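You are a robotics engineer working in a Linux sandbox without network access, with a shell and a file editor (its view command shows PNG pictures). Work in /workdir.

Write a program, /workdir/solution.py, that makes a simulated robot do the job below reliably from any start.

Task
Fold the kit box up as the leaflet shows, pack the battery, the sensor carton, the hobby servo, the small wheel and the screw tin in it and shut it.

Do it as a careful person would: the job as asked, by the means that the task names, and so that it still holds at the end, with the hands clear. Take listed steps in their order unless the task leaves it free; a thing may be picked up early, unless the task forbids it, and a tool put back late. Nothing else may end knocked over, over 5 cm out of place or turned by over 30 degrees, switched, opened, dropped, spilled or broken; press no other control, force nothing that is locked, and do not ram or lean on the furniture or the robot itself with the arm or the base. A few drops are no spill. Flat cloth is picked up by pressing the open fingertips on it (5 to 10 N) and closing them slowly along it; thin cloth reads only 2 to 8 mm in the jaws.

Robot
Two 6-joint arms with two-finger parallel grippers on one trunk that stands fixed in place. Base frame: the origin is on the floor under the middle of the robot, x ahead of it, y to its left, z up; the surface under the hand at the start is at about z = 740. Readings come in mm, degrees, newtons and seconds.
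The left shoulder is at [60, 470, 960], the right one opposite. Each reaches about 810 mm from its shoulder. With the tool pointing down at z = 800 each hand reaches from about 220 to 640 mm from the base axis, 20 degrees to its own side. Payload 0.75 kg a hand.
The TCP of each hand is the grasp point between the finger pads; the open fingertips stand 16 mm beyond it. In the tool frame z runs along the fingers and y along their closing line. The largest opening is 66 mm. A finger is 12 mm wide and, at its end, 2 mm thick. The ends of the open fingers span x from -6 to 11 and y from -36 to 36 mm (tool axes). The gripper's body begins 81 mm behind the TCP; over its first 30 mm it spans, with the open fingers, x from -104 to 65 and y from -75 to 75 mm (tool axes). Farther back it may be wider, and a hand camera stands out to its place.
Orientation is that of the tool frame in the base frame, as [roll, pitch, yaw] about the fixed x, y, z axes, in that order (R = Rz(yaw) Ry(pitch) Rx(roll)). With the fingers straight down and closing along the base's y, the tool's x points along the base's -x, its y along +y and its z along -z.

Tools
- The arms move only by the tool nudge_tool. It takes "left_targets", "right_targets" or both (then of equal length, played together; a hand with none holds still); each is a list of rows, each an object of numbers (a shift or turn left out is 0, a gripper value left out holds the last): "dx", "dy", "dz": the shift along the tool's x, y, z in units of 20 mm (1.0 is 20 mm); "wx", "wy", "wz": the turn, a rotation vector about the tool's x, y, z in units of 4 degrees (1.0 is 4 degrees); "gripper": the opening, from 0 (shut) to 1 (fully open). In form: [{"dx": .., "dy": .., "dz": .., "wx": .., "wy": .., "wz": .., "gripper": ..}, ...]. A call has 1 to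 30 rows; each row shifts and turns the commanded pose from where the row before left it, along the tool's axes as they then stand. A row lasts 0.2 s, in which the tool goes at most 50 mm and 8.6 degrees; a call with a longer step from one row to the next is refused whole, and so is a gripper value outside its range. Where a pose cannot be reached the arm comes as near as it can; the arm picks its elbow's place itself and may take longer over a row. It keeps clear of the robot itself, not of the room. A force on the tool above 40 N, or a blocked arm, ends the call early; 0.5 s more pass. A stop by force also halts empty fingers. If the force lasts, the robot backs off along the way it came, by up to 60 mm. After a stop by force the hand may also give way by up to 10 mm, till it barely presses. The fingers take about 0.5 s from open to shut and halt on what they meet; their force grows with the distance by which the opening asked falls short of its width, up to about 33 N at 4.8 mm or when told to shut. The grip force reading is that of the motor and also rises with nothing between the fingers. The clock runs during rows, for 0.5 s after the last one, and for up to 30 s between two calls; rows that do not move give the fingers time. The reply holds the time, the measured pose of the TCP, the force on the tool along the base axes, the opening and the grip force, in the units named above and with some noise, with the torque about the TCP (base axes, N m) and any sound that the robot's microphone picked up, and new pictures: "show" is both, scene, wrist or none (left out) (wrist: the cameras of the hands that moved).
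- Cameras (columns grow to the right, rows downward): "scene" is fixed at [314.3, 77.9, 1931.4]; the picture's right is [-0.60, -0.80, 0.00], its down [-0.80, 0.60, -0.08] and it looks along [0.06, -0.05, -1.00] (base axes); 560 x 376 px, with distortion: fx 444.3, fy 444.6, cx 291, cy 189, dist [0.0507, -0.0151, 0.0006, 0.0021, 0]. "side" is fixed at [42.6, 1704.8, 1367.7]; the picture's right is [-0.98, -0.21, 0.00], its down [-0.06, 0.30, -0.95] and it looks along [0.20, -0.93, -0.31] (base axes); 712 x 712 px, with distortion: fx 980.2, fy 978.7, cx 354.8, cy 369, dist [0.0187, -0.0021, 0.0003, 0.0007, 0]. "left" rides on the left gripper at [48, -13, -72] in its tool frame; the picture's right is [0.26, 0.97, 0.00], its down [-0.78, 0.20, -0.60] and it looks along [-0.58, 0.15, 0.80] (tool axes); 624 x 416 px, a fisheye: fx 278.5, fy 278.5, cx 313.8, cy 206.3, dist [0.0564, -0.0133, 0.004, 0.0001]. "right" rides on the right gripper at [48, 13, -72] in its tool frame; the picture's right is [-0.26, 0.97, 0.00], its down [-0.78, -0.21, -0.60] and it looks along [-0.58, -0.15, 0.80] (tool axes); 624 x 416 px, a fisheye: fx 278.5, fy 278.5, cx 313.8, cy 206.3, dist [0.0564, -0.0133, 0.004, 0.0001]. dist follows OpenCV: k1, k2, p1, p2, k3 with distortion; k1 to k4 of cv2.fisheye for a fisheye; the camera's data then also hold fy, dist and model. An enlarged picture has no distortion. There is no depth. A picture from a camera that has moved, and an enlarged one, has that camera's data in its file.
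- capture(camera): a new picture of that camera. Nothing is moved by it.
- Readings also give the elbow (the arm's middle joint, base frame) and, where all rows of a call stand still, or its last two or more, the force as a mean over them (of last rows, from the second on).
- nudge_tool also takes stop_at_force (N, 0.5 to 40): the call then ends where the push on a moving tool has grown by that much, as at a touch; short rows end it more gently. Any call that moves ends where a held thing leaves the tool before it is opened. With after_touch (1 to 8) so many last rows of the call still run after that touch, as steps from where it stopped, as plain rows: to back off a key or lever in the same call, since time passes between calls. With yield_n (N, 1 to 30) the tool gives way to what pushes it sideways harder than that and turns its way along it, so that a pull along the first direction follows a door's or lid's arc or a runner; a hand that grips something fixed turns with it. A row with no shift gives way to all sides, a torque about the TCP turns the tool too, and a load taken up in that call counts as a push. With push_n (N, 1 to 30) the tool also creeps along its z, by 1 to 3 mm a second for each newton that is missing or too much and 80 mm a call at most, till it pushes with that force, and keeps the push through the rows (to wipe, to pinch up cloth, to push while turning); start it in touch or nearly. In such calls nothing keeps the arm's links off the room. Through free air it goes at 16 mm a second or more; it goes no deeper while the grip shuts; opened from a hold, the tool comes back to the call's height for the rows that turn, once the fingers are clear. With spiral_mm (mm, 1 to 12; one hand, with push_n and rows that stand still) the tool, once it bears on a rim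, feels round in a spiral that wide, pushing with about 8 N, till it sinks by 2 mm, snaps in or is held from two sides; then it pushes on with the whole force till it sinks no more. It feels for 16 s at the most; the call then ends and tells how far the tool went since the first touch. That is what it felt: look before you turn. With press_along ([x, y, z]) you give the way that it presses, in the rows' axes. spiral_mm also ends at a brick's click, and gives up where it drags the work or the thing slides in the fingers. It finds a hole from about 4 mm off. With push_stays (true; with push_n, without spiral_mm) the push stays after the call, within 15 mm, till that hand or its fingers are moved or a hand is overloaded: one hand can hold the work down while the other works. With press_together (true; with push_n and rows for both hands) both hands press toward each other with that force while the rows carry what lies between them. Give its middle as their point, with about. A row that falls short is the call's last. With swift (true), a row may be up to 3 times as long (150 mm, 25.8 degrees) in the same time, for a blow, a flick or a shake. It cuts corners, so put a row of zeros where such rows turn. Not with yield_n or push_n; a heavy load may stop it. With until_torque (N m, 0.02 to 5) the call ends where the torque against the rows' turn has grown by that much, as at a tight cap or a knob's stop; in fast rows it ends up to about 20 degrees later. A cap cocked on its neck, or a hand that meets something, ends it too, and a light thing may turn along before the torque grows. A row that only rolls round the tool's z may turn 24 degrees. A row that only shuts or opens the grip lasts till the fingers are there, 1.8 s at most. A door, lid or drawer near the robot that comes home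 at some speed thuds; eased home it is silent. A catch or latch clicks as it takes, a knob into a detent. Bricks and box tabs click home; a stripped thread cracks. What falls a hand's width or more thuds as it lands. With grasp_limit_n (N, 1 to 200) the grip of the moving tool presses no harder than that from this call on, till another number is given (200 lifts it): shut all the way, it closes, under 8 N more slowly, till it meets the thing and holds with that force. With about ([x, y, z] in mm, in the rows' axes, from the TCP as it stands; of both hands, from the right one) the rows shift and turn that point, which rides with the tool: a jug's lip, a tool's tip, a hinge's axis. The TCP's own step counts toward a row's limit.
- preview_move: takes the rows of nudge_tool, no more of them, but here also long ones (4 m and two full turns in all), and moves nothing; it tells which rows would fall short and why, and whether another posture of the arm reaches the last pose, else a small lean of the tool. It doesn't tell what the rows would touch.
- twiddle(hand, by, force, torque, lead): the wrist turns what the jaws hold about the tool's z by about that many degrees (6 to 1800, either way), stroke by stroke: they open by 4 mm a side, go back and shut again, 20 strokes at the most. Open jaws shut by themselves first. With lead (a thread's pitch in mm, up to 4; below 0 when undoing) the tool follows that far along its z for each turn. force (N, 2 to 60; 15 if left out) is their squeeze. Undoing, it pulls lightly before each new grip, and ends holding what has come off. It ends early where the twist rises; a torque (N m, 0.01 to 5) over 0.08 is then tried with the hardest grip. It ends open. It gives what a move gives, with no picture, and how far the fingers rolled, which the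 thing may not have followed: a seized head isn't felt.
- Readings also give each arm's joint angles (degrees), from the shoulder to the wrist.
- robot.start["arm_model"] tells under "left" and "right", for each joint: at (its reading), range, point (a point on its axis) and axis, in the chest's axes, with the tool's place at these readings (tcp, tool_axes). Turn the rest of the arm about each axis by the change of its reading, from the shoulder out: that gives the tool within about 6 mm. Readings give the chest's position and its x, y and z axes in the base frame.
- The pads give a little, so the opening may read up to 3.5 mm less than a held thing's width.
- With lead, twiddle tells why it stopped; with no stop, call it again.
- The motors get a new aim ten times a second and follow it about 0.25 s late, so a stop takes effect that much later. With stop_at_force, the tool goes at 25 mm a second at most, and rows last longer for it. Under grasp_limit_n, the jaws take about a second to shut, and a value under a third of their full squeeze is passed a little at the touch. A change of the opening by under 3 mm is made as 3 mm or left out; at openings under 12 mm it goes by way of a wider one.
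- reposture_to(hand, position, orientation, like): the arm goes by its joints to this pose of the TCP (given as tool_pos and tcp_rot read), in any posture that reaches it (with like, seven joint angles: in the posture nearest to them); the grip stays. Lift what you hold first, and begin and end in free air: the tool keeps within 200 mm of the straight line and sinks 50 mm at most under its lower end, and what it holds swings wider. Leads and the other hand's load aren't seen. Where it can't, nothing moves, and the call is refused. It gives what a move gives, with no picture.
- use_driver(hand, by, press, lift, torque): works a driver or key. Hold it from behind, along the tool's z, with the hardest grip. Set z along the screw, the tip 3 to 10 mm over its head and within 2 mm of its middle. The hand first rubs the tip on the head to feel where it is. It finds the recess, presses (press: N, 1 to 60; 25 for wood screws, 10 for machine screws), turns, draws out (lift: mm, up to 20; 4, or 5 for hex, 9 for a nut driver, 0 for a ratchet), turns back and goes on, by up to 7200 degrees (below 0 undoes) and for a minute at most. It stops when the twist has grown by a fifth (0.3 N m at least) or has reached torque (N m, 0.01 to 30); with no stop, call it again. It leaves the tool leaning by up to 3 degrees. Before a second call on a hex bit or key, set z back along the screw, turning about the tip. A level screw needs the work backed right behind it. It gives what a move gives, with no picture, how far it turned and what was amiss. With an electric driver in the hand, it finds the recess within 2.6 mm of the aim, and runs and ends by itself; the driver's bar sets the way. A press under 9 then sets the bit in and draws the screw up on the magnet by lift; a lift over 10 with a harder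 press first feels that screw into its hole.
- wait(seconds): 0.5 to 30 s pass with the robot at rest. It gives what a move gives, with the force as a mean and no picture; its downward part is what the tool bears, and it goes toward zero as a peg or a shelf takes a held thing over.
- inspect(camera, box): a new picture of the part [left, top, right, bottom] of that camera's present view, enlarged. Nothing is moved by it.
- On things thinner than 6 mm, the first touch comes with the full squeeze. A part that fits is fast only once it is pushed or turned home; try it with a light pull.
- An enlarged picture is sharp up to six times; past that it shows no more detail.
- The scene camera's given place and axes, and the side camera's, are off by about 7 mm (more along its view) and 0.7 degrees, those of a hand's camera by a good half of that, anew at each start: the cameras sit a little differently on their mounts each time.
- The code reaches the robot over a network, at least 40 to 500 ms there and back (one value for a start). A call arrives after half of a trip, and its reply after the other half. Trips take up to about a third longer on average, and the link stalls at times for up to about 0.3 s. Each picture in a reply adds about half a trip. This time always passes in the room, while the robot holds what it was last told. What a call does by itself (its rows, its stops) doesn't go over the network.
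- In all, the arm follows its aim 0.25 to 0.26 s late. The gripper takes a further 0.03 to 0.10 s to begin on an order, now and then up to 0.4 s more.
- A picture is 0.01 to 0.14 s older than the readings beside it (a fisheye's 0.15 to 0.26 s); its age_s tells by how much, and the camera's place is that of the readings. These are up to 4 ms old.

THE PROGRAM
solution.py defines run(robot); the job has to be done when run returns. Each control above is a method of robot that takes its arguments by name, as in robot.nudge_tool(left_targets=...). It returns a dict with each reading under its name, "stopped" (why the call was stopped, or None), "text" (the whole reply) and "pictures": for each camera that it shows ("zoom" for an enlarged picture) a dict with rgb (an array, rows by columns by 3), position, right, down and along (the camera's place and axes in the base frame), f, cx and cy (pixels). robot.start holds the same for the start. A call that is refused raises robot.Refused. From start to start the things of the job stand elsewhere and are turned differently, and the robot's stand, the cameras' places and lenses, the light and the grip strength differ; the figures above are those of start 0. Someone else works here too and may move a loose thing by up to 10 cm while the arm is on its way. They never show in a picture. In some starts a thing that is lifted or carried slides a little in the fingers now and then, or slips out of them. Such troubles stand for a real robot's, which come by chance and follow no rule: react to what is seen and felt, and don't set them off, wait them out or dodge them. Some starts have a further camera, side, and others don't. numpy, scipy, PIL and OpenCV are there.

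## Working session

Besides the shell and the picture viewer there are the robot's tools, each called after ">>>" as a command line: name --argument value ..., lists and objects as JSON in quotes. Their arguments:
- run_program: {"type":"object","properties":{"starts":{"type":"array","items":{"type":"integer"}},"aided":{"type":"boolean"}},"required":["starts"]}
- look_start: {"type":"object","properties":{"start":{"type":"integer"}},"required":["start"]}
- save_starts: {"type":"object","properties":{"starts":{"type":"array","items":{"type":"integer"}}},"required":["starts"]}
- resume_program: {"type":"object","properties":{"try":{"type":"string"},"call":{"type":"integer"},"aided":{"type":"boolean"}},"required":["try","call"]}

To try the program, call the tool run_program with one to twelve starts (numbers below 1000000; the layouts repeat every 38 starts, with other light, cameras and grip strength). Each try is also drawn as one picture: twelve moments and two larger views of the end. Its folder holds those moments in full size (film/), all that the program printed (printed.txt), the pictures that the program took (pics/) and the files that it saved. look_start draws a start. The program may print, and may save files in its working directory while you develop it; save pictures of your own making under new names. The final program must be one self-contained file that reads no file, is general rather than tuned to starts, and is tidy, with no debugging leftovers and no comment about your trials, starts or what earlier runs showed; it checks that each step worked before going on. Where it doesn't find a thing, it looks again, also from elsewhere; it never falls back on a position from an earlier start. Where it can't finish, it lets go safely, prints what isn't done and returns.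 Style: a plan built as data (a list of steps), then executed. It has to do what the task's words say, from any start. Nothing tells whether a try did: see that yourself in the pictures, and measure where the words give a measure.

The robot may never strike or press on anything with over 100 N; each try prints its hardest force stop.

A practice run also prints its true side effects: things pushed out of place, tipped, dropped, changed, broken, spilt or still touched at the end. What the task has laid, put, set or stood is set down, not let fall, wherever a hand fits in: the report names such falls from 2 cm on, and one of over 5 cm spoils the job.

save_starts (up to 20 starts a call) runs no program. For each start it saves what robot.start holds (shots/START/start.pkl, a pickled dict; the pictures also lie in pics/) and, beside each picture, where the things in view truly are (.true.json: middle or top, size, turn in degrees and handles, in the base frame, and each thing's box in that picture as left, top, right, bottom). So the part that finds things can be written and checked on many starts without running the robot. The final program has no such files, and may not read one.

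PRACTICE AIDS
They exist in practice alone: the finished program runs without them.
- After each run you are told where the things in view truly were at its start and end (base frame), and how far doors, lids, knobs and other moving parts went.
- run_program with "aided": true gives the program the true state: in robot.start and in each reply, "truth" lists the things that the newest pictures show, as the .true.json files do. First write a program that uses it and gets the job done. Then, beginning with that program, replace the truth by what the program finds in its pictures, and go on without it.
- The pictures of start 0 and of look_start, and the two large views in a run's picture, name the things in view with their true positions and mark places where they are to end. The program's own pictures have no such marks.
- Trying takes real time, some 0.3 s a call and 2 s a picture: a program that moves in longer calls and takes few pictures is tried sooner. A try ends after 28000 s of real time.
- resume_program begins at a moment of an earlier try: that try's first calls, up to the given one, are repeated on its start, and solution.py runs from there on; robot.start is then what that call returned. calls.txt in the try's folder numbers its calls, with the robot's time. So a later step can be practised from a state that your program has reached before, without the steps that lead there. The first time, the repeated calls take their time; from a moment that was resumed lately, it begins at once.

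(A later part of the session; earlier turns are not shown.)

```bash
cd /workdir && cat src/c_cam.py src/d_box.py
```

```text
# ---------------------------------------------------------------- pictures

class View:
    """One picture with its lens and its place; p and R may be replaced by better values."""

    def __init__(self, pic):
        self.p = np.array(pic['position'], float)
        self.R = nearest_rotation(np.column_stack([pic['right'], pic['down'], pic['along']]))
        self.f, self.c = vec(pic['f'], pic.get('fy', pic['f'])), vec(pic['cx'], pic['cy'])
        self.model, self.k = pic.get('model'), pic.get('dist')
        self.rgb = cv2.GaussianBlur(pic['rgb'].astype(np.float32), (0, 0), .7)
        self.size = vec(*pic['rgb'].shape[1::-1])
        red, blue = self.rgb[..., 0], self.rgb[..., 2]
        self.red, self.blueness = red.copy(), (blue - red) / (blue + red + 20)
        dark = (self.rgb.max(2) < .3 * np.percentile(red, 97)) & (blue < 1.25 * red + 4)
        dark = cv2.morphologyEx(dark.astype(np.float32), cv2.MORPH_OPEN, np.ones((9, 9)))
        self.hidden = cv2.dilate(dark, np.ones((11, 11)))
        self.void = self.board = self.bare = None
        self.arm = None
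        self.table_hue, self.table_level = self.table_colour()

    def table_colour(self):
        """Hue and brightness of the blue table, as logarithms."""
        xs, ys = np.meshgrid(np.arange(250, 700, 12.), np.arange(-560, 560, 12.))
        P = np.c_[xs.ravel(), ys.ravel(), np.full(xs.size, TABLE)]
        uv = self.project(P)
        log = np.log(self.sample(self.rgb, uv)[self.inside(uv) & (unit(P - self.p) @ self.R[:, 2] > .3)] + 6)
        if len(log) < 20:
            return vec(-.23, .27), 4.
        blue = log[:, 2] - log[:, 0]
        log = log[blue >= np.percentile(blue, 92) - .2]
        return np.median(log[:, ::2] - log[:, 1:2], 0), np.median(log[:, 1])

    def lens(self, Q):
        """Pixels of points given in the camera's axes."""
        k = self.k
        if self.model == 'fisheye':
            r = np.hypot(Q[..., 0], Q[..., 1]) + 1e-9
            t = np.arctan2(r, Q[..., 2])
            m = Q[..., :2] * (t * np.polyval([k[3], k[2], k[1], k[0], 1], t * t) / r)[..., None]
        else:
            m = Q[..., :2] / np.maximum(Q[..., 2:], 1e-6)
            if self.model:
                x, y = m[..., 0], m[..., 1]
                r2 = np.minimum(x * x + y * y, 2)
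                g = np.polyval([k[4], k[1], k[0], 1], r2)
                m = np.stack([x * g + 2 * k[2] * x * y + k[3] * (r2 + 2 * x * x),
                              y * g + 2 * k[3] * x * y + k[2] * (r2 + 2 * y * y)], -1)
        return m * self.f + self.c

    def project(self, P):
        return self.lens((P - self.p) @ self.R)

    def rays(self, uv):
        uv = np.array(uv, float).reshape(-1, 2)
        m = (uv - self.c) / self.f
        if self.model == 'fisheye':
            d, k = np.linalg.norm(m, axis=1) + 1e-9, self.k
            t = d
            for _ in range(8):
                t = d / np.polyval([k[3], k[2], k[1], k[0], 1], t * t)
            return np.c_[m * (np.sin(t) / d)[:, None], np.cos(t)] @ self.R.T
        Q = np.c_[m, np.ones(len(m))]
        for _ in range(6):
            Q[:, :2] += (uv - self.lens(Q)) / self.f
        return unit(Q) @ self.R.T

    def on_level(self, uv, z):
        d = self.rays(uv)
        return self.p + d * ((z - self.p[2]) / np.minimum(d[:, 2], -1e-3))[:, None]

    def inside(self, uv, rim=3):
        return np.all((uv > rim) & (uv < self.size - 1 - rim), axis=-1)

    def sample(self, image, uv):
        flat = uv.reshape(len(uv), -1, 2).astype(np.float32)
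        out = cv2.remap(image, flat[..., 0], flat[..., 1], cv2.INTER_LINEAR, borderValue=0)
        return out.reshape(uv.shape[:-1] + image.shape[2:])

    def ride_on(self, arm, edge=-np.inf, stand=None):
        """Notes the arm's state and the camera's given place in the tool's axes; edge: the x of the table's edge."""
        tcp, R = arm.reading
        self.arm, self.q, self.width = arm, arm.q.copy(), arm.width
        self.seat = R.T @ (self.p - tcp) - TIP, R.T @ self.R
        self.place()
        self.note_ground(edge, stand)
        return self

    def note_ground(self, edge, stand):
        """Where the room beyond the table's edge, the white leaflet or the bare table lies behind the card."""
        columns, rows = (np.arange(3.5, n, 8) for n in self.size)
        beyond = self.on_level(lattice(columns, rows), TABLE)[:, 0] < edge
        self.void = cv2.resize(np.float32(beyond).reshape(len(columns), -1).T, self.hidden.shape[::-1])
        self.hidden *= self.void < .1
        self.hide_fingers()
        self.board = np.zeros_like(self.void)
        if stand is not None:
            rim = np.vstack([np.linspace(stand[i], stand[j], 20) for i, j in ((0, 1), (1, 3), (3, 2), (2, 0))])
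            rim = rim[unit(rim - self.p) @ self.R[:, 2] > -.5]
            if len(rim) > 2:
                cv2.fillPoly(self.board, [np.int32(self.project(rim))], 1)
        blue = self.blueness / (self.table_hue[1] - self.table_hue[0])
        self.bare = np.float32(np.clip(10 * blue - 1.8, self.board - 1, 1) * (1 - self.hidden) * (1 - self.void))

    def hide_fingers(self):
        p, R = self.in_tool(self.arm.mount)
        for side in (1, -1):
            rings = [[(x, side * (self.width / 2 + y), -h) for x in (-7 - .35 * h, 7 + .3 * h) for y in (-1, 4 + .42 * h)]
                     for h in (-2, 15, 30, 42, 52, 60, 68)]
            pixels = self.lens((np.array(rings) - p) @ R).astype(np.int32)
            for pair in zip(pixels, pixels[1:]):
                cv2.fillConvexPoly(self.hidden, cv2.convexHull(np.vstack(pair)), 1)

    def in_tool(self, mount):
        D = rot(mount[3:])
        return D @ self.seat[0] + mount[:3], D @ self.seat[1]

    def place(self):
        (p, R), (cp, cR) = self.arm.fk(self.q), self.in_tool(self.arm.mount)
        self.p, self.R = p + R @ cp, R @ cR

    def across(self, P, along, outward):
        """Pixels of edge points and the picture's direction across the edge, pointing outward."""
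        u = self.project(P)
        t = self.project(P + along * .5) - u
        n = unit(np.c_[t[:, 1], -t[:, 0]])
        return u, n * np.sign(((self.project(P + outward * .5) - u) * n).sum(1))[:, None]


def card_edges(view, u, n, reach):
    """Looks across each edge point for the step from white card to blue table."""
    s = np.arange(-reach - 4, reach + 4.1, .5)
    uv = u[:, None] + s[None, :, None] * n[:, None]
    red, blue = view.sample(view.red, uv), view.sample(view.blueness, uv)
    i, k = np.arange(8, len(s) - 8), np.arange(len(u))
    before, step, after = (red[:, i - 2 + d] - red[:, i + 2 + d] for d in (-1, 0, 1))
    good = ((np.maximum(blue[:, i + 5], blue[:, i + 8]) > blue[:, i - 6] + .1) & (red[:, i - 6] > 50)
            & (step > .12 * red[:, i - 6]) & (step >= before) & (step >= after))
    score = np.where(good, np.log(np.maximum(step, 1)) - np.abs(s[i]) / reach, -9)
    j = score.argmax(1)
    a, b, c = before[k, j], step[k, j], after[k, j]
    off = s[i[j]] + .25 * (c - a) / np.maximum(2 * b - a - c, 1e-3)
    return (score[k, j] > -9) & view.inside(u), u + off[:, None] * n


def finger_lines(width):
    """Points, directions and inner points of the fingers' silhouette near their tips (from TIP)."""
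    P, T, inner = [], [], []
    for s in (1, -1):
        near, far, back = (vec(x, s * (width / 2 + e), 16.88) for x, e in ((8.2, .12), (-1.54, .12), (8.2, 2.55)))
        for a, b, parts in ((near, far, np.linspace(.2, .8, 5)),
                            (far, far + 40 * vec(-.35, s * .09, -1), np.linspace(.08, 1, 10)),
                            (back, back + 30 * vec(.21, s * .42, -1), np.linspace(.1, 1, 10))):
            for t in parts:
                P.append(a + t * (b - a))
                T.append(unit(b - a))
                inner.append(vec(0, s * (width / 2 + 3), 0))
    return np.array(P) - TIP, np.array(T), np.array(inner) - TIP


def fit_mount(views):
    """How a hand's camera sits on its mount, from the outline of the open fingers."""
    def pixels(view, mount, P):
        p, R = view.in_tool(mount)
        return view.lens((P - p) @ R)

    mount = np.zeros(6)
    for reach in (25, 25, 15, 8, 4, 3):
        found = []
        for view in views:
            P, T, inner = finger_lines(view.width)
            u = pixels(view, mount, P)
            t = pixels(view, mount, P + T) - u
            n = unit(np.c_[t[:, 1], -t[:, 0]])
            n *= np.sign(((u - pixels(view, mount, inner)) * n).sum(1))[:, None]
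            s = np.arange(-reach - 3, reach + 3.1, .5)
            light = view.sample(view.rgb, u[:, None] + s[None, :, None] * n[:, None]).max(2)
            i, k, root = np.arange(6, len(s) - 6), np.arange(len(u)), np.sqrt(light)
            step = np.where(light[:, i - 5] < 90, root[:, i + 2] - root[:, i - 2], 0)
            j = step.argmax(1)
            slope = np.stack([light[k, i[j] + d + 1] - light[k, i[j] + d - 1] for d in range(-4, 5)], 1).clip(0)
            off = s[i[j]] + .5 * (slope @ np.arange(-4, 5)) / (slope.sum(1) + 1e-6)
            good = step[k, j] > 1.5
            found.append((view, P[good], (u + off[:, None] * n)[good], n[good]))

        def misses(m):
            edge = [((pixels(v, m, P) - u) * n).sum(1) / max(.4, reach / 6) for v, P, u, n in found]
            return np.r_[np.concatenate(edge) / np.sqrt(len(views)), m[:3] / 6, m[3:] / .4]

        mount = least_squares(misses, mount, loss='soft_l1', f_scale=.5).x
    return mount


# ---------------------------------------------------------------- the kit box
# Box axes: origin on the table under the floor's middle, y toward the lid, z up.

CARD = 2.8
SIDE, END, EAR, WALL = 91.6, 96.6, 93.2, 53.0
ROLL, LID_END, WING = 156.3, 332.4, 87.0


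def mirrored(half):
    return np.array(list(half) + [(-x, y) for x, y in half[::-1]], float)


def make_panels():
    """name: (parent, point on the crease, direction away from it, outline when flat)."""
    panels = {
        'floor': (None, None, None, mirrored([(SIDE, -END), (SIDE, END)])),
        'front': ('floor', (0, -END), (0, -1), mirrored([(92.3, -END - WALL), (92.3, -101.7), (90.8, -END)])),
        'top': ('front', (0, -END - WALL), (0, -1), mirrored([(87.9, -ROLL), (88.3, -END - WALL)])),
        'inner': ('top', (0, -ROLL), (0, -1), mirrored(
            [(33, -206.4), (35.7, -209.4), (65.7, -209.4), (68.5, -206.4), (84.9, -206.4), (87.9, -ROLL)])),
        'back': ('floor', (0, END), (0, 1), mirrored([(90.8, END), (90.8, END + WALL)])),
        'lid': ('back', (0, END + WALL), (0, 1), mirrored([(WING, END + WALL), (WING, LID_END)])),
        'flap': ('lid', (0, LID_END), (0, 1), mirrored([(81.6, LID_END), (69.7, 375.8)]))}
    ear = np.array([(94.5, EAR), (141.6, EAR), (141.6, 132), (131.5, 152.4), (94.5, 152.4)])
    wall = np.array([(SIDE, -EAR), (143.3, -EAR), (143.3, EAR), (SIDE, EAR)])
    wing = np.array([(WING, 155.8), (95, 157.6), (103, 162.8), (113, 173.4), (122.3, 187.5), (131, 204.8),
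                     (131.4, 307.4), (WING, 325)])
    for s in (1, -1):
        panels['side', s] = 'floor', (s * SIDE, 0), (s, 0), (wall * (s, 1))[::s]
        panels['front ear', s] = ('side', s), (0, -EAR), (0, -1), (ear * (s, -1))[::-s]
        panels['back ear', s] = ('side', s), (0, EAR), (0, 1), (ear * (s, 1))[::s]
        panels['wing', s] = 'lid', (s * WING, 0), (s, 0), (wing * (s, 1))[::s]
    return panels


PANELS = make_panels()
SLOTS = [np.array([(x - 18.5, -92), (x - 18.5, -87.2), (x + 18.5, -87.2), (x + 18.5, -92)]) for x in (50.1, -50.1)]


def in_outline(outline, xy):
    """Which of the points lie inside a polygon."""
    a, b = outline[:, None], np.roll(outline, -1, 0)[:, None]
    spans = (a[..., 1] > xy[:, 1]) != (b[..., 1] > xy[:, 1])
    at = a[..., 0] + (xy[:, 1] - a[..., 1]) * (b[..., 0] - a[..., 0]) / (b[..., 1] - a[..., 1] + 1e-9)
    return (spans & (xy[:, 0] < at)).sum(0) % 2 == 1


def edge_points(outline, step=5.0):
    """Points along an outline with their outward directions."""
    P, N = [], []
    for a, b in zip(outline, np.roll(outline, -1, 0)):
        length = np.linalg.norm(b - a)
        if length > 9:
            t = (b - a) / length
            for s in np.linspace(3, length - 3, max(1, int(length / step))):
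                P.append(a + s * t)
                N.append((t[1], -t[0]))
    return np.array(P), np.array(N)


def blank_rim():
    """Points on the upper rim of the flat blank where the table shows beside it."""
    P, N = map(np.vstack, zip(*[edge_points(o) for o in [p[3] for p in PANELS.values()] + SLOTS]))
    free = ~np.any([in_outline(p[3], P + 4 * N) for p in PANELS.values()], 0)
    free |= np.any([in_outline(o, P + N) for o in SLOTS], 0)
    return np.c_[P, np.full(len(P), CARD)][free], np.c_[N, np.zeros(len(N))][free]


RIM, RIM_OUT = blank_rim()


class Box:
    """Where the box lies and how far each crease is folded."""

    def __init__(self, x, y, yaw):
        self.at = vec(x, y, yaw)
        self.fold = {name: 0.0 for name in PANELS}
        self.loose = []                        # creases that are being worked on, and may stand at any angle

    @property
    def R(self):
        return rot(Z * self.at[2])

    @property
    def origin(self):
        return vec(self.at[0], self.at[1], TABLE)

    def point(self, *p):
        return np.asarray(p[0] if len(p) == 1 else p, float) @ self.R.T + self.origin

    def local(self, P):
        return (P - self.origin) @ self.R

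    def moved(self, at):
        other = Box(*at)
        other.fold, other.loose = dict(self.fold), self.loose
        return other

    def folded(self, fold):
        other = self.moved(self.at)
        other.fold.update(fold)
        return other

    def outlines(self):
        """Each panel's corners as they now stand, in box axes."""
        return [np.c_[panel[3], np.full(len(panel[3]), CARD / 2)] @ R.T + t
                for panel, (R, t) in zip(PANELS.values(), self.frames().values())]

    def frames(self):
        """For each panel the turn and shift from its flat place to its folded one, in box axes."""
        out = {}
        for name, (parent, crease, away, _) in PANELS.items():
            if parent is None:
                out[name] = np.eye(3), np.zeros(3)
                continue
            R, t = out[parent]
            D, pivot = rot(vec(away[1], -away[0], 0) * self.fold[name]), vec(*crease, CARD / 2)
            out[name] = R @ D, R @ (pivot - D @ pivot) + t
        return out


def find_box(view, box, yaws, cell=4.0):
    """Puts the box where its shape best matches what is white in a picture from above; returns the match (0 to 1)."""
    xs, ys = np.arange(-150, 1000, cell), np.arange(-700, 700, cell)
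    grid = np.stack(np.broadcast_arrays(xs[:, None], ys[None], TABLE + CARD), -1)
    uv = view.project(grid)
    rgb, blue = view.sample(view.rgb, uv), view.sample(view.blueness, uv)
    on_top = (grid[..., 0] > 230) & (grid[..., 0] < 700) & (np.abs(grid[..., 1]) < 550) & (rgb.max(2) > 25)
    split = np.mean(np.percentile(blue[on_top], [12, 75]))
    table = (blue > split) & (rgb[..., 2] > rgb[..., 1])
    near = cv2.blur(rgb[..., 2] * table, (61, 61)) / (cv2.blur(table.astype(np.float32), (61, 61)) + 1e-3)
    white = ~table & (rgb.min(2) > .6 * rgb.max(2)) & (rgb.max(2) > near)
    shown = (white.astype(np.float32) - table).astype(np.float32)
    half, best = int(330 / cell), (-np.inf,)
    for yaw in yaws:
        R, shape = rot(Z * yaw)[:2, :2], np.zeros((2 * half + 1,) * 2, np.uint8)
        for outline in box.outlines():
            corners = ((outline[:, :2] - (0, 83)) @ R.T / cell + half)[:, ::-1]
            cv2.fillPoly(shape, [np.round(corners * 16).astype(np.int32)], 1, shift=4)
        ring = cv2.dilate(shape, np.ones((9, 9), np.uint8)) - shape
        core = cv2.erode(shape, np.ones((9, 9), np.uint8))
        pattern = shape - .8 * core - ring.astype(np.float32)
        score = cv2.matchTemplate(shown, pattern.astype(np.float32), cv2.TM_CCORR) / np.abs(pattern).sum()
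        i, j = np.unravel_index(score.argmax(), score.shape)
        if score[i, j] > best[0]:
            best = score[i, j], vec(xs[i + half], ys[j + half]) - R @ (0, 83), yaw
    box.at = vec(*best[1], best[2])
    return best[0]


class Sight:
    """A camera's place in box axes as found from edge points, and how sure it is."""

    def __init__(self, view, box, P, u, n):
        self.view, self.count = view, len(P)
        self.p, self.R = box.local(view.p), box.R.T @ view.R

        def edge(x):
            return ((view.lens((P - self.p - x[:3]) @ (rot(x[3:]) @ self.R)) - u) * n).sum(1)

        J = np.column_stack([edge(e * .01) - edge(e * 0) for e in np.eye(6)]) / .01
        doubt = np.linalg.inv(J.T @ J + 1e-3 * np.eye(6)) + np.diag([.7 ** 2] * 3 + [.2 ** 2] * 3)
        self.weights = np.linalg.cholesky(np.linalg.inv(doubt)).T

    def miss(self, box):
        self.view.place()
        return np.r_[box.local(self.view.p) - self.p, rotvec(box.R.T @ self.view.R @ self.R.T)]


def fit_view(view, box, reaches, spread):
    """Moves a view until the flat blank's rim lies on the picture's; returns the edge points found."""
    P, N = box.point(RIM), RIM_OUT @ box.R.T
    p0, R0, x = view.p, view.R, np.zeros(6)
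    pivot = p0 if view.arm is None else view.arm.fk(view.q)[0]

    def put(x):
        view.p, view.R = pivot + rot(x[3:]) @ (p0 - pivot) + x[:3], rot(x[3:]) @ R0

    def misses(x):
        put(x)
        edge = ((view.project(P[good]) - u[good]) * n[good]).sum(1)
        return np.r_[edge / max(.4, reach / 5), x[:3] / spread[0], x[3:] / spread[1]]

    for reach in reaches:
        guess, n = view.across(P, np.cross(N, Z), N)
        good, u = card_edges(view, guess, n, reach)
        x = least_squares(misses, x, loss='cauchy', x_scale=[1, 1, 1, .3, .3, .3]).x
        put(x)
    good &= np.abs(((view.project(P) - u) * n).sum(1)) < .8
    return Sight(view, box, RIM[good], u[good], n[good])


def calibrate(box, sights):
    """Fits the arms' joint offsets and the blank's place to what the hands' cameras saw of it."""
    arms = list({sight.view.arm: None for sight in sights})
    at0, mounts = box.at.copy(), [arm.mount.copy() for arm in arms]
    spread = np.r_[[1.2, 1.2, 1.2, 2.5, 2.5, 2.5], [.1, .25, .5, .5], [1.5] * 3, [.7] * 3, [.3] * 3]

    def misses(x):
        box.at = at0 + x[:3]
        for arm, mount, y in zip(arms, mounts, x[3:].reshape(-1, 19)):
            arm.offset, arm.droop, arm.shift, arm.mount = y[:6], np.r_[0, y[6:10], 0], y[10:13], mount + y[13:]
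        return np.concatenate([x / np.r_[30, 30, 2, np.tile(spread, len(arms))]]
                              + [sight.weights @ sight.miss(box) for sight in sights])

    fit = least_squares(misses, np.zeros(3 + 19 * len(arms)), loss='soft_l1', f_scale=2, max_nfev=15)
    return np.sqrt(np.mean(misses(fit.x)[len(fit.x):] ** 2))
```

```bash
cd /workdir && cat src/e_track.py src/f_items.py
```

```text
def panel_rims():
    """Points along every panel's outline, flat: panel's number, place, outward direction, whether it is a cut."""
    rims = [edge_points(panel[3]) for panel in PANELS.values()]
    index = np.repeat(range(len(rims)), [len(P) for P, _ in rims])
    P, N = map(np.vstack, zip(*rims))
    cut = ~np.any([in_outline(panel[3], P + .5 * N) for panel in PANELS.values()], 0)
    return index, np.c_[P, np.full(len(P), CARD / 2)], np.c_[N, np.zeros(len(N))], cut


RIM_PANEL, RIM_AT, RIM_AWAY, RIM_CUT = panel_rims()
SHAPES = [np.vstack([np.linspace((*a, CARD / 2), (*b, CARD / 2), 2 + int(np.linalg.norm(b - a) / 25))[:-1]
                     for a, b in zip(panel[3], np.roll(panel[3], -1, 0))]) for panel in PANELS.values()]


def placed(box):
    """Turn and shift of every panel in the base frame."""
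    R, t = map(np.array, zip(*box.frames().values()))
    return box.R @ R, box.point(t)


def first_hit(frames, eye, rays):
    """How far each ray goes before it meets card, and how squarely that face looks up."""
    best, up = np.full(len(rays), np.inf), np.zeros(len(rays))
    for R, t, panel in zip(*frames, PANELS.values()):
        o, d = (eye - t) @ R, rays @ R
        with np.errstate(divide='ignore', invalid='ignore'):
            far = np.nan_to_num((CARD / 2 - o[2]) / d[:, 2], posinf=-1, neginf=-1)
        hit = (far > 0) & (far < best) & in_outline(panel[3], o[:2] + d[:, :2] * far[:, None])
        best[hit], up[hit] = far[hit], R[2, 2] * np.sign(o[2] - CARD / 2)
    return best, up


def visible_rims(view, box, among=None):
    """The rim points that should show: numbers, flat places, pixels, normals, the colour that falls there, and
    how many pixels farther out the table should show (0 if it should not)."""
    frames = placed(box)
    k = np.arange(len(RIM_AT)) if among is None else np.flatnonzero(among[RIM_PANEL])
    R, t = frames[0][RIM_PANEL[k]], frames[1][RIM_PANEL[k]]
    mid, away = np.einsum('nij,nj->ni', R, RIM_AT[k]) + t, np.einsum('nij,nj->ni', R, RIM_AWAY[k])
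    facing = (unit(view.p - mid) * R[:, :, 2]).sum(1)
    half = np.sign(facing)[:, None] * CARD / 2
    u, n = view.across(mid + half * R[:, :, 2], np.cross(away, R[:, :, 2]), away)
    keep = view.inside(u) & (np.abs(facing) > .12) & (unit(mid - view.p) @ view.R[:, 2] > .2)
    if not keep.any():
        return None
    k, R, mid, facing, half, u, n = (a[keep] for a in (k, R, mid, facing, half, u, n))
    far, lit = np.linalg.norm(mid - view.p, axis=1), R[:, 2, 2] * np.sign(facing) > .5
    cut_face = (((view.project(mid - half * R[:, :, 2]) - u) * n).sum(1) * RIM_CUT[k]).clip(0)
    clear = first_hit(frames, view.p, view.rays(u - 3 * n))[0] > far - 3 - 2 / np.abs(facing) - far * .015
    behind, up = first_hit(frames, view.p, view.rays(u + (2.5 + cut_face)[:, None] * n))
    table = np.isinf(behind) & (view.sample(view.board, u) < .5)
    shows = table | np.where(lit, cut_face > 1.2, RIM_CUT[k] & (up > .8))
    good = clear & shows & (view.sample(view.hidden, u) < .5)
    if not good.any():
        return None
    outer = ~lit & (cut_face > 0)
    flat = RIM_AT[k] + np.where(outer[:, None], -half, half) * Z
    void = table & (view.sample(view.void, u) > .5)
    colour = np.select([lit[:, None], void[:, None], table[:, None]], [X, Y, X - Z], -X)
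    blue = np.where(table & ~void, np.where(outer, 0, cut_face) + 3.5, 0)
    return [a[good] for a in (k, flat, u + (outer * cut_face)[:, None] * n, n, colour, blue)]


def colour_edges(view, u, n, colour, reach):
    """Looks across each point for the nearest strong fall of its colour."""
    s = np.arange(-reach - 3, reach + 3.1, .5)
    uv = u[:, None] + s[None, :, None] * n[:, None]
    rgb, hidden = view.sample(view.rgb, uv), view.sample(view.hidden, uv)
    signal, level = (rgb * colour[:, None]).sum(2), (rgb[..., 0] + rgb[..., 2]) / 2
    i, k = np.arange(6, len(s) - 6), np.arange(len(u))
    before, step, after = (signal[:, i - 2 + d] - signal[:, i + 2 + d] for d in (-1, 0, 1))
    share = step / (level[:, i] + 15)
    good = (share > .11) & (step >= before) & (step >= after) & (hidden[:, i] < .5) & view.inside(uv[:, i])
    score = np.where(good, np.log(share.clip(.01, .3)) - np.abs(s[i]) / reach, -9)
    j = score.argmax(1)
    a, b, c = before[k, j], step[k, j], after[k, j]
    off = s[i[j]] + .25 * (c - a) / np.maximum(2 * b - a - c, 1e-3)
    return score[k, j] > -9, u + off[:, None] * n


def carried_by(name):
    """Which panels turn with this crease."""
    def hangs(panel):
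        return panel == name or panel != 'floor' and hangs(PANELS[panel][0])
    return np.array([hangs(panel) for panel in PANELS])


def rim_score(view, rims):
    """Counts the rim points that a picture shows, less half of those that it does not."""
    if not rims:
        return 0
    u, n, colour, blue = rims[2:]
    met, at = colour_edges(view, u, n, colour, 3.5)
    met &= (blue == 0) | (view.sample(view.bare, at + blue[:, None] * n) > -.3)
    return 1.5 * met.sum() - .5 * len(met)


def cover(views, box):
    """How many more pixels of card than of bare table lie within the box's shape."""
    outlines, total = [(R @ points.T).T + t for points, R, t in zip(SHAPES, *placed(box))], 0
    for view in views:
        shape = np.zeros(view.hidden.shape, np.uint8)
        for outline in np.split(view.project(np.vstack(outlines)), np.cumsum(list(map(len, outlines)))[:-1]):
            cv2.fillPoly(shape, [np.int32(outline.clip(-2000, 2000) * 16)], 1, shift=4)
        total -= cv2.sumElems(view.bare * shape)[0]
    return total


def scan(box, views, folds):
    """Folds the box in that of these ways which the pictures bear out best; returns its rim score."""
    among, boxes = np.any([carried_by(name) for name in folds[0]], 0), [box.folded(fold) for fold in folds]
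    covers = np.array([cover(views, other) for other in boxes])
    likely = covers.argsort()[::-1][:40]
    scores = np.array([sum(rim_score(view, visible_rims(view, boxes[i], among)) for view in views) for i in likely])
    best = np.argmax(scores + covers[likely] / 100)
    box.fold.update(folds[likely[best]])
    return scores[best]


def settle(misses, x, spread):
    """One step of a fit that is not led astray by wild misses, and that expects x to be 0 give or take spread."""
    r, step = misses(x), np.zeros(len(x))
    J = np.column_stack([misses(x + d) - r for d in .01 * np.eye(len(x))]) / .01
    for _ in range(12):
        weighted = J.T / (1 + (r + J @ step) ** 2)
        step = -np.linalg.solve(weighted @ J + np.diag(spread ** -2.), weighted @ r + x / spread ** 2)
    return x + step


def track(box, views, creases, unsure, reaches):
    """Fits the box's place and some creases to pictures, leaving out what turns with the unsure ones.

    Returns the share of the rim that was met, across and along the box."""
    sure = ~np.any([carried_by(name) for name in (None, *unsure)], 0)
    at0, fold0, eyes = box.at.copy(), [box.fold[c] for c in creases], [(view.p, view.R) for view in views]
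    spread = np.r_[7, 7, 1.7, np.full(len(creases), 7), np.tile(np.repeat((.17, .07), 3), len(views))]
    x = np.zeros(len(spread))

    def edges(x):
        box.at = at0 + x[:3]
        box.fold.update(zip(creases, fold0 + x[3:3 + len(creases)]))
        for view, (p, R), y in zip(views, eyes, x[3 + len(creases):].reshape(-1, 6)):
            view.p, view.R = p + y[:3], rot(y[3:]) @ R
        R, t = placed(box)
        return np.concatenate([((view.project(np.einsum('nij,nj->ni', R[RIM_PANEL[k]], flat) + t[RIM_PANEL[k]]) - u) * n).sum(1)
                               for view, k, flat, n, _, u in found])

    for reach in reaches:
        rims = [(view, visible_rims(view, box, sure)) for view in views]
        found = [(view, r[0], r[1], r[3], *colour_edges(view, *r[2:5], reach)) for view, r in rims if r]
        if not found:
            return np.zeros(2)
        k, good = (np.concatenate([f[i] for f in found]) for i in (1, 4))
        for _ in range(2):
            x = settle(lambda x: edges(x)[good] / max(.7, reach / 5), x, spread)
        met = good & (np.abs(edges(x)) < 2)
    across = np.abs(RIM_AWAY[k, 0]) > .7
    return vec(*[(met[kind].sum() + 3) / (kind.sum() + 6) for kind in (across, ~across)])


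def locate(expected, views, creases=(), folds=None):
    """Tracks the box from where it should be, and from round about if it is not plainly there.

    Returns the box, the share of its rim that was met, and the score of the best of the folds."""
    loose, tried = [name for name in expected.loose if name not in creases], []
    loose += [('front ear', s) for s in (1, -1) if expected.fold['inner'] > 85]

    def start_from(at, handicap):
        box, score = expected.moved(at), np.inf
        for view in views:
            view.place()
        shares = track(box, views, creases, loose + list(folds[0] if folds else ()), (24, 14, 8, 4, 2.5))
        if folds:
            score = scan(box, views, folds)
            shares = max(shares, track(box, views, creases, loose, (6, 4, 2.5)), key=min)
        tried.append((shares.sum() - handicap, box, shares.min(), score))
        return max(tried, key=lambda t: t[0])[1:]

    box, share, score = start_from(expected.at, 0)
    if share < .65 or np.linalg.norm((box.at - expected.at) * (1, 1, 5)) > 12:
        for shift in (X, -X, Y, -Y):
            box, share, score = start_from(expected.at + 24 * shift, .08)
        at, pivot = box.at, views[0].on_level(views[0].c, TABLE)[0, :2]
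        for turn in (4, -4, 8, -8):
            box, share, score = start_from(vec(*pivot + rot(Z * turn)[:2, :2] @ (at[:2] - pivot), at[2] + turn), .08)
    return box, share, score


def bright_from(view, box):
    """Seen from low in front: at what height over the front wall's foot the lit lid or flap begins."""
    heights = np.arange(25, 165, .5)
    points = box.point(lattice(np.linspace(-35, 35, 15), (-END,), heights))
    light = np.median(view.sample(view.red, view.project(points)).reshape(15, -1), 0)
    rise = np.convolve(light, np.r_[np.linspace(0, 1, 24), np.linspace(-1, 0, 24)], 'valid')
    return heights[23 + rise.argmax()]


# ---------------------------------------------------------------- the things to pack

TOP = ((-150, -700), (900, 750))               # corners of the region in which things are looked for
THICK = 20.0                                   # how high the things stand
GRIP_HEIGHT = 4.5                              # of the fingertips over the table as they take a thing
# log(red / green) and log(blue / green), less those of the table
HUES = {'table': (0, 0), 'grey': (.23, -.27), 'green': (-.5, -.68), 'red': (1.05, -.5), 'yellow': (.36, -1.05),
        'blue': (-.08, .33)}


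class Plan:
    """A picture laid flat on a level, as maps of how much each cell has of each colour."""

    def __init__(self, view, low, high, cell, height):
        self.low, self.cell = vec(*low), cell
        xs, ys = (np.arange(a, b, cell) for a, b in zip(low, high))
        self.grid = np.stack(np.broadcast_arrays(xs[:, None], ys[None], TABLE + height), -1)
        uv = view.project(self.grid)
        seen = view.inside(uv) & (unit(self.grid - view.p) @ view.R[:, 2] > .3)
        log = np.log(view.sample(view.rgb, uv) + 6)
        hue = log[..., ::2] - log[..., 1:2] - view.table_hue
        near = np.exp(-np.linalg.norm(hue[..., None, :] - np.array(list(HUES.values())), axis=-1) / .06)
        self.maps = dict(zip(HUES, np.moveaxis(near / near.sum(-1, keepdims=True) * seen[..., None], -1, 0)))
        table, size = self.maps['table'], (int(160 / cell),) * 2
        level = (cv2.blur(log[..., 1] * table, size) + .01 * view.table_level) / (cv2.blur(table, size) + .01)
        bright = np.clip((log[..., 1] - level + .5) / .4, 0, 1)
        self.maps['white'], self.maps['black'] = self.maps['grey'] * bright, self.maps['grey'] * (1 - bright)
        self.maps['table'] = table * np.clip((log[..., 1] - level + 1.5) / .4, 0, 1)

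    def of(self, colours):
        return sum(self.maps[c] for c in colours.split()).astype(np.float32)


class Item:
    """A thing to pack. The fingers close along its y; marks: colours and half sizes of what shows from above."""

    def __init__(self, name, size, width, marks, slot, period=180, grasp=0., sure=.5):
        self.name, self.width, self.marks, self.slot = name, width, marks, slot
        self.period, self.grasp, self.sure = period, grasp, sure
        self.corners = (lattice((-.5, .5), (-.5, .5), (0,)) * (*size, 0) if period
                        else np.array([rot(Z * a) @ X * size[0] / 2 for a in range(0, 360, 30)]))
        self.radius = np.linalg.norm(self.corners, axis=1).max()
        self.opening = min(OPENING, width + 22)
        self.at, self.score = None, 0.

    def grip_point(self):
        return vec(*self.at[:2], TABLE + GRIP_HEIGHT) + rot(Z * self.at[2]) @ X * self.grasp

    def top_point(self):
        return vec(*self.grip_point()[:2], TABLE + THICK)

    def top(self):
        return self.corners @ rot(Z * self.at[2]).T + (*self.at[:2], TABLE + THICK)

    def stencils(self, yaw, cell):
        """For each mark, the weight of each cell around the thing's middle."""
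        s = np.arange(-int((self.radius + 8) / cell), int((self.radius + 8) / cell) + 1) * cell
        x, y = np.moveaxis(np.stack(np.meshgrid(s, s, indexing='ij'), -1) @ rot(Z * yaw)[:2, :2], -1, 0)
        taken = np.zeros(x.shape)
        for colours, shapes in self.marks:
            depth = np.max([r[0] - np.hypot(x, y) if len(r) == 1 else np.minimum(r[1] - np.abs(x - r[0]), r[2] - np.abs(y))
                            for r in shapes], 0)
            part = np.clip(depth / cell + .5, 0, 1) * (1 - taken)
            taken += part
            yield colours, (part / part.sum()).astype(np.float32)

    def match(self, plan, yaws):
        """The best place and turn of the thing in a plan, and how well it fits there (0 to 1)."""
        best = (-1,)
        for yaw in yaws if self.period else [0.]:
            fits = [cv2.filter2D(plan.of(colours), -1, stencil, borderType=cv2.BORDER_CONSTANT)
                    for colours, stencil in self.stencils(yaw, plan.cell)]
            score = np.prod(np.maximum(fits, 1e-4), 0) ** (1 / len(fits))
            i = np.unravel_index(score.argmax(), score.shape)
            best = max(best, (score[i], *plan.grid[i][:2], yaw))
        return vec(*best[1:]), best[0]

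    def find(self, view, low, high):
        """Looks for the thing between two corners, first coarsely."""
        at, _ = self.match(Plan(view, low, high, 3., 16), np.arange(0, self.period, 20.))
        plan = Plan(view, at[:2] - 60, at[:2] + 60, 1., 16)
        at, _ = self.match(plan, np.arange(0, self.period, 8.))
        return self.match(plan, at[2] + np.arange(-6, 7, 1.5))


def make_items():
    """Slots: away from the robot, toward its left, and whether the fingers close across the box."""
    ground = 'table white'
    return [Item('battery', (70, 37), 36, [('green white', [(0, 28, 12)]), ('green', [(0, 33.5, 17.5)]),
                                           (ground, [(0, 39, 23)])], (-30, 0, False)),
            Item('sensor carton', (60, 44), 44, [('red white', [(0, 26, 16)]), ('red', [(0, 30.5, 22.5)]),
                                                 (ground, [(0, 36, 28)])], (36, 46, True)),
            Item('hobby servo', (44, 50), 40, [('blue white', [(-8, 11, 16)]), ('blue', [(-4, 18.5, 20.5), (6, 2, 27)]),
                                               (ground, [(-4, 24, 27)])], (-37, 52, True), 360, -8),
            Item('small wheel', (54, 54), 54, [('yellow', [(18.5,)]), ('black', [(27,)]), (ground, [(33,)])],
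                 (33, -44, True), 0),
            Item('screw tin', (48, 48), 47, [('grey', [(15,)]), ('white', [(23.5,)]), ('table', [(30,)])],
                 (-36, -52, True), 0, sure=.8)]


def find_stand(view):
    """The corners of the leaflet's stand, a white board that leans back at 60 degrees; none if it does not show."""
    def board(up, across, yaw):
        return np.c_[up * cosd(60), across, up * sind(60)] @ rot(Z * yaw).T

    def contrast(places, yaw, inset):
        rim = [np.r_[lattice((d,), np.linspace(-200, 200, 14)), lattice(np.linspace(20, 200, 7), (d - 210, 210 - d))]
               for d in (inset, -inset)]
        inner, outer = (view.project(places[:, None] + board(*points.T, yaw)) for points in rim)
        step = np.log((view.sample(view.red, inner) + 9) / (view.sample(view.red, outer) + 9))
        return (np.clip(step, -.1, .4) / .4 * view.inside(inner) * view.inside(outer)).mean(1)

    foot, yaw = vec(660, 50, TABLE), 0
    for cell, nx, ny, turns in ((14, 14, 25, np.arange(-28, 29, 4)), (3, 6, 6, np.arange(-5, 5.1, 1))):
        places = foot + cell * lattice(range(-nx, nx + 1), range(-ny, ny + 1), (0,))
        scores = np.array([contrast(places, yaw + turn, cell + 1) for turn in turns])
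        i, j = np.unravel_index(scores.argmax(), scores.shape)
        foot, yaw = places[j], yaw + turns[i]
    corners = np.r_[board(*lattice((0, 306), (-210, 210)).T, yaw), lattice((195,), (-210, 210), (3,)) @ rot(Z * yaw).T]
    return foot + corners if scores.max() > .3 else None


def find_bin(yellow):
    """The upper corners of the parts bin, from the cells of TOP that show its yellow; none if it does not show."""
    _, labels, stats, _ = cv2.connectedComponentsWithStats(np.uint8(yellow))
    if len(stats) < 2 or stats[1:, 4].max() < 25:
        return None
    cells = np.argwhere(labels == 1 + stats[1:, 4].argmax()) * 10. + TOP[0]
    return np.vstack([np.c_[cells, np.zeros(len(cells))] + d for d in lattice((-5, 100), (-5, 5), (TABLE + 128,))])
```

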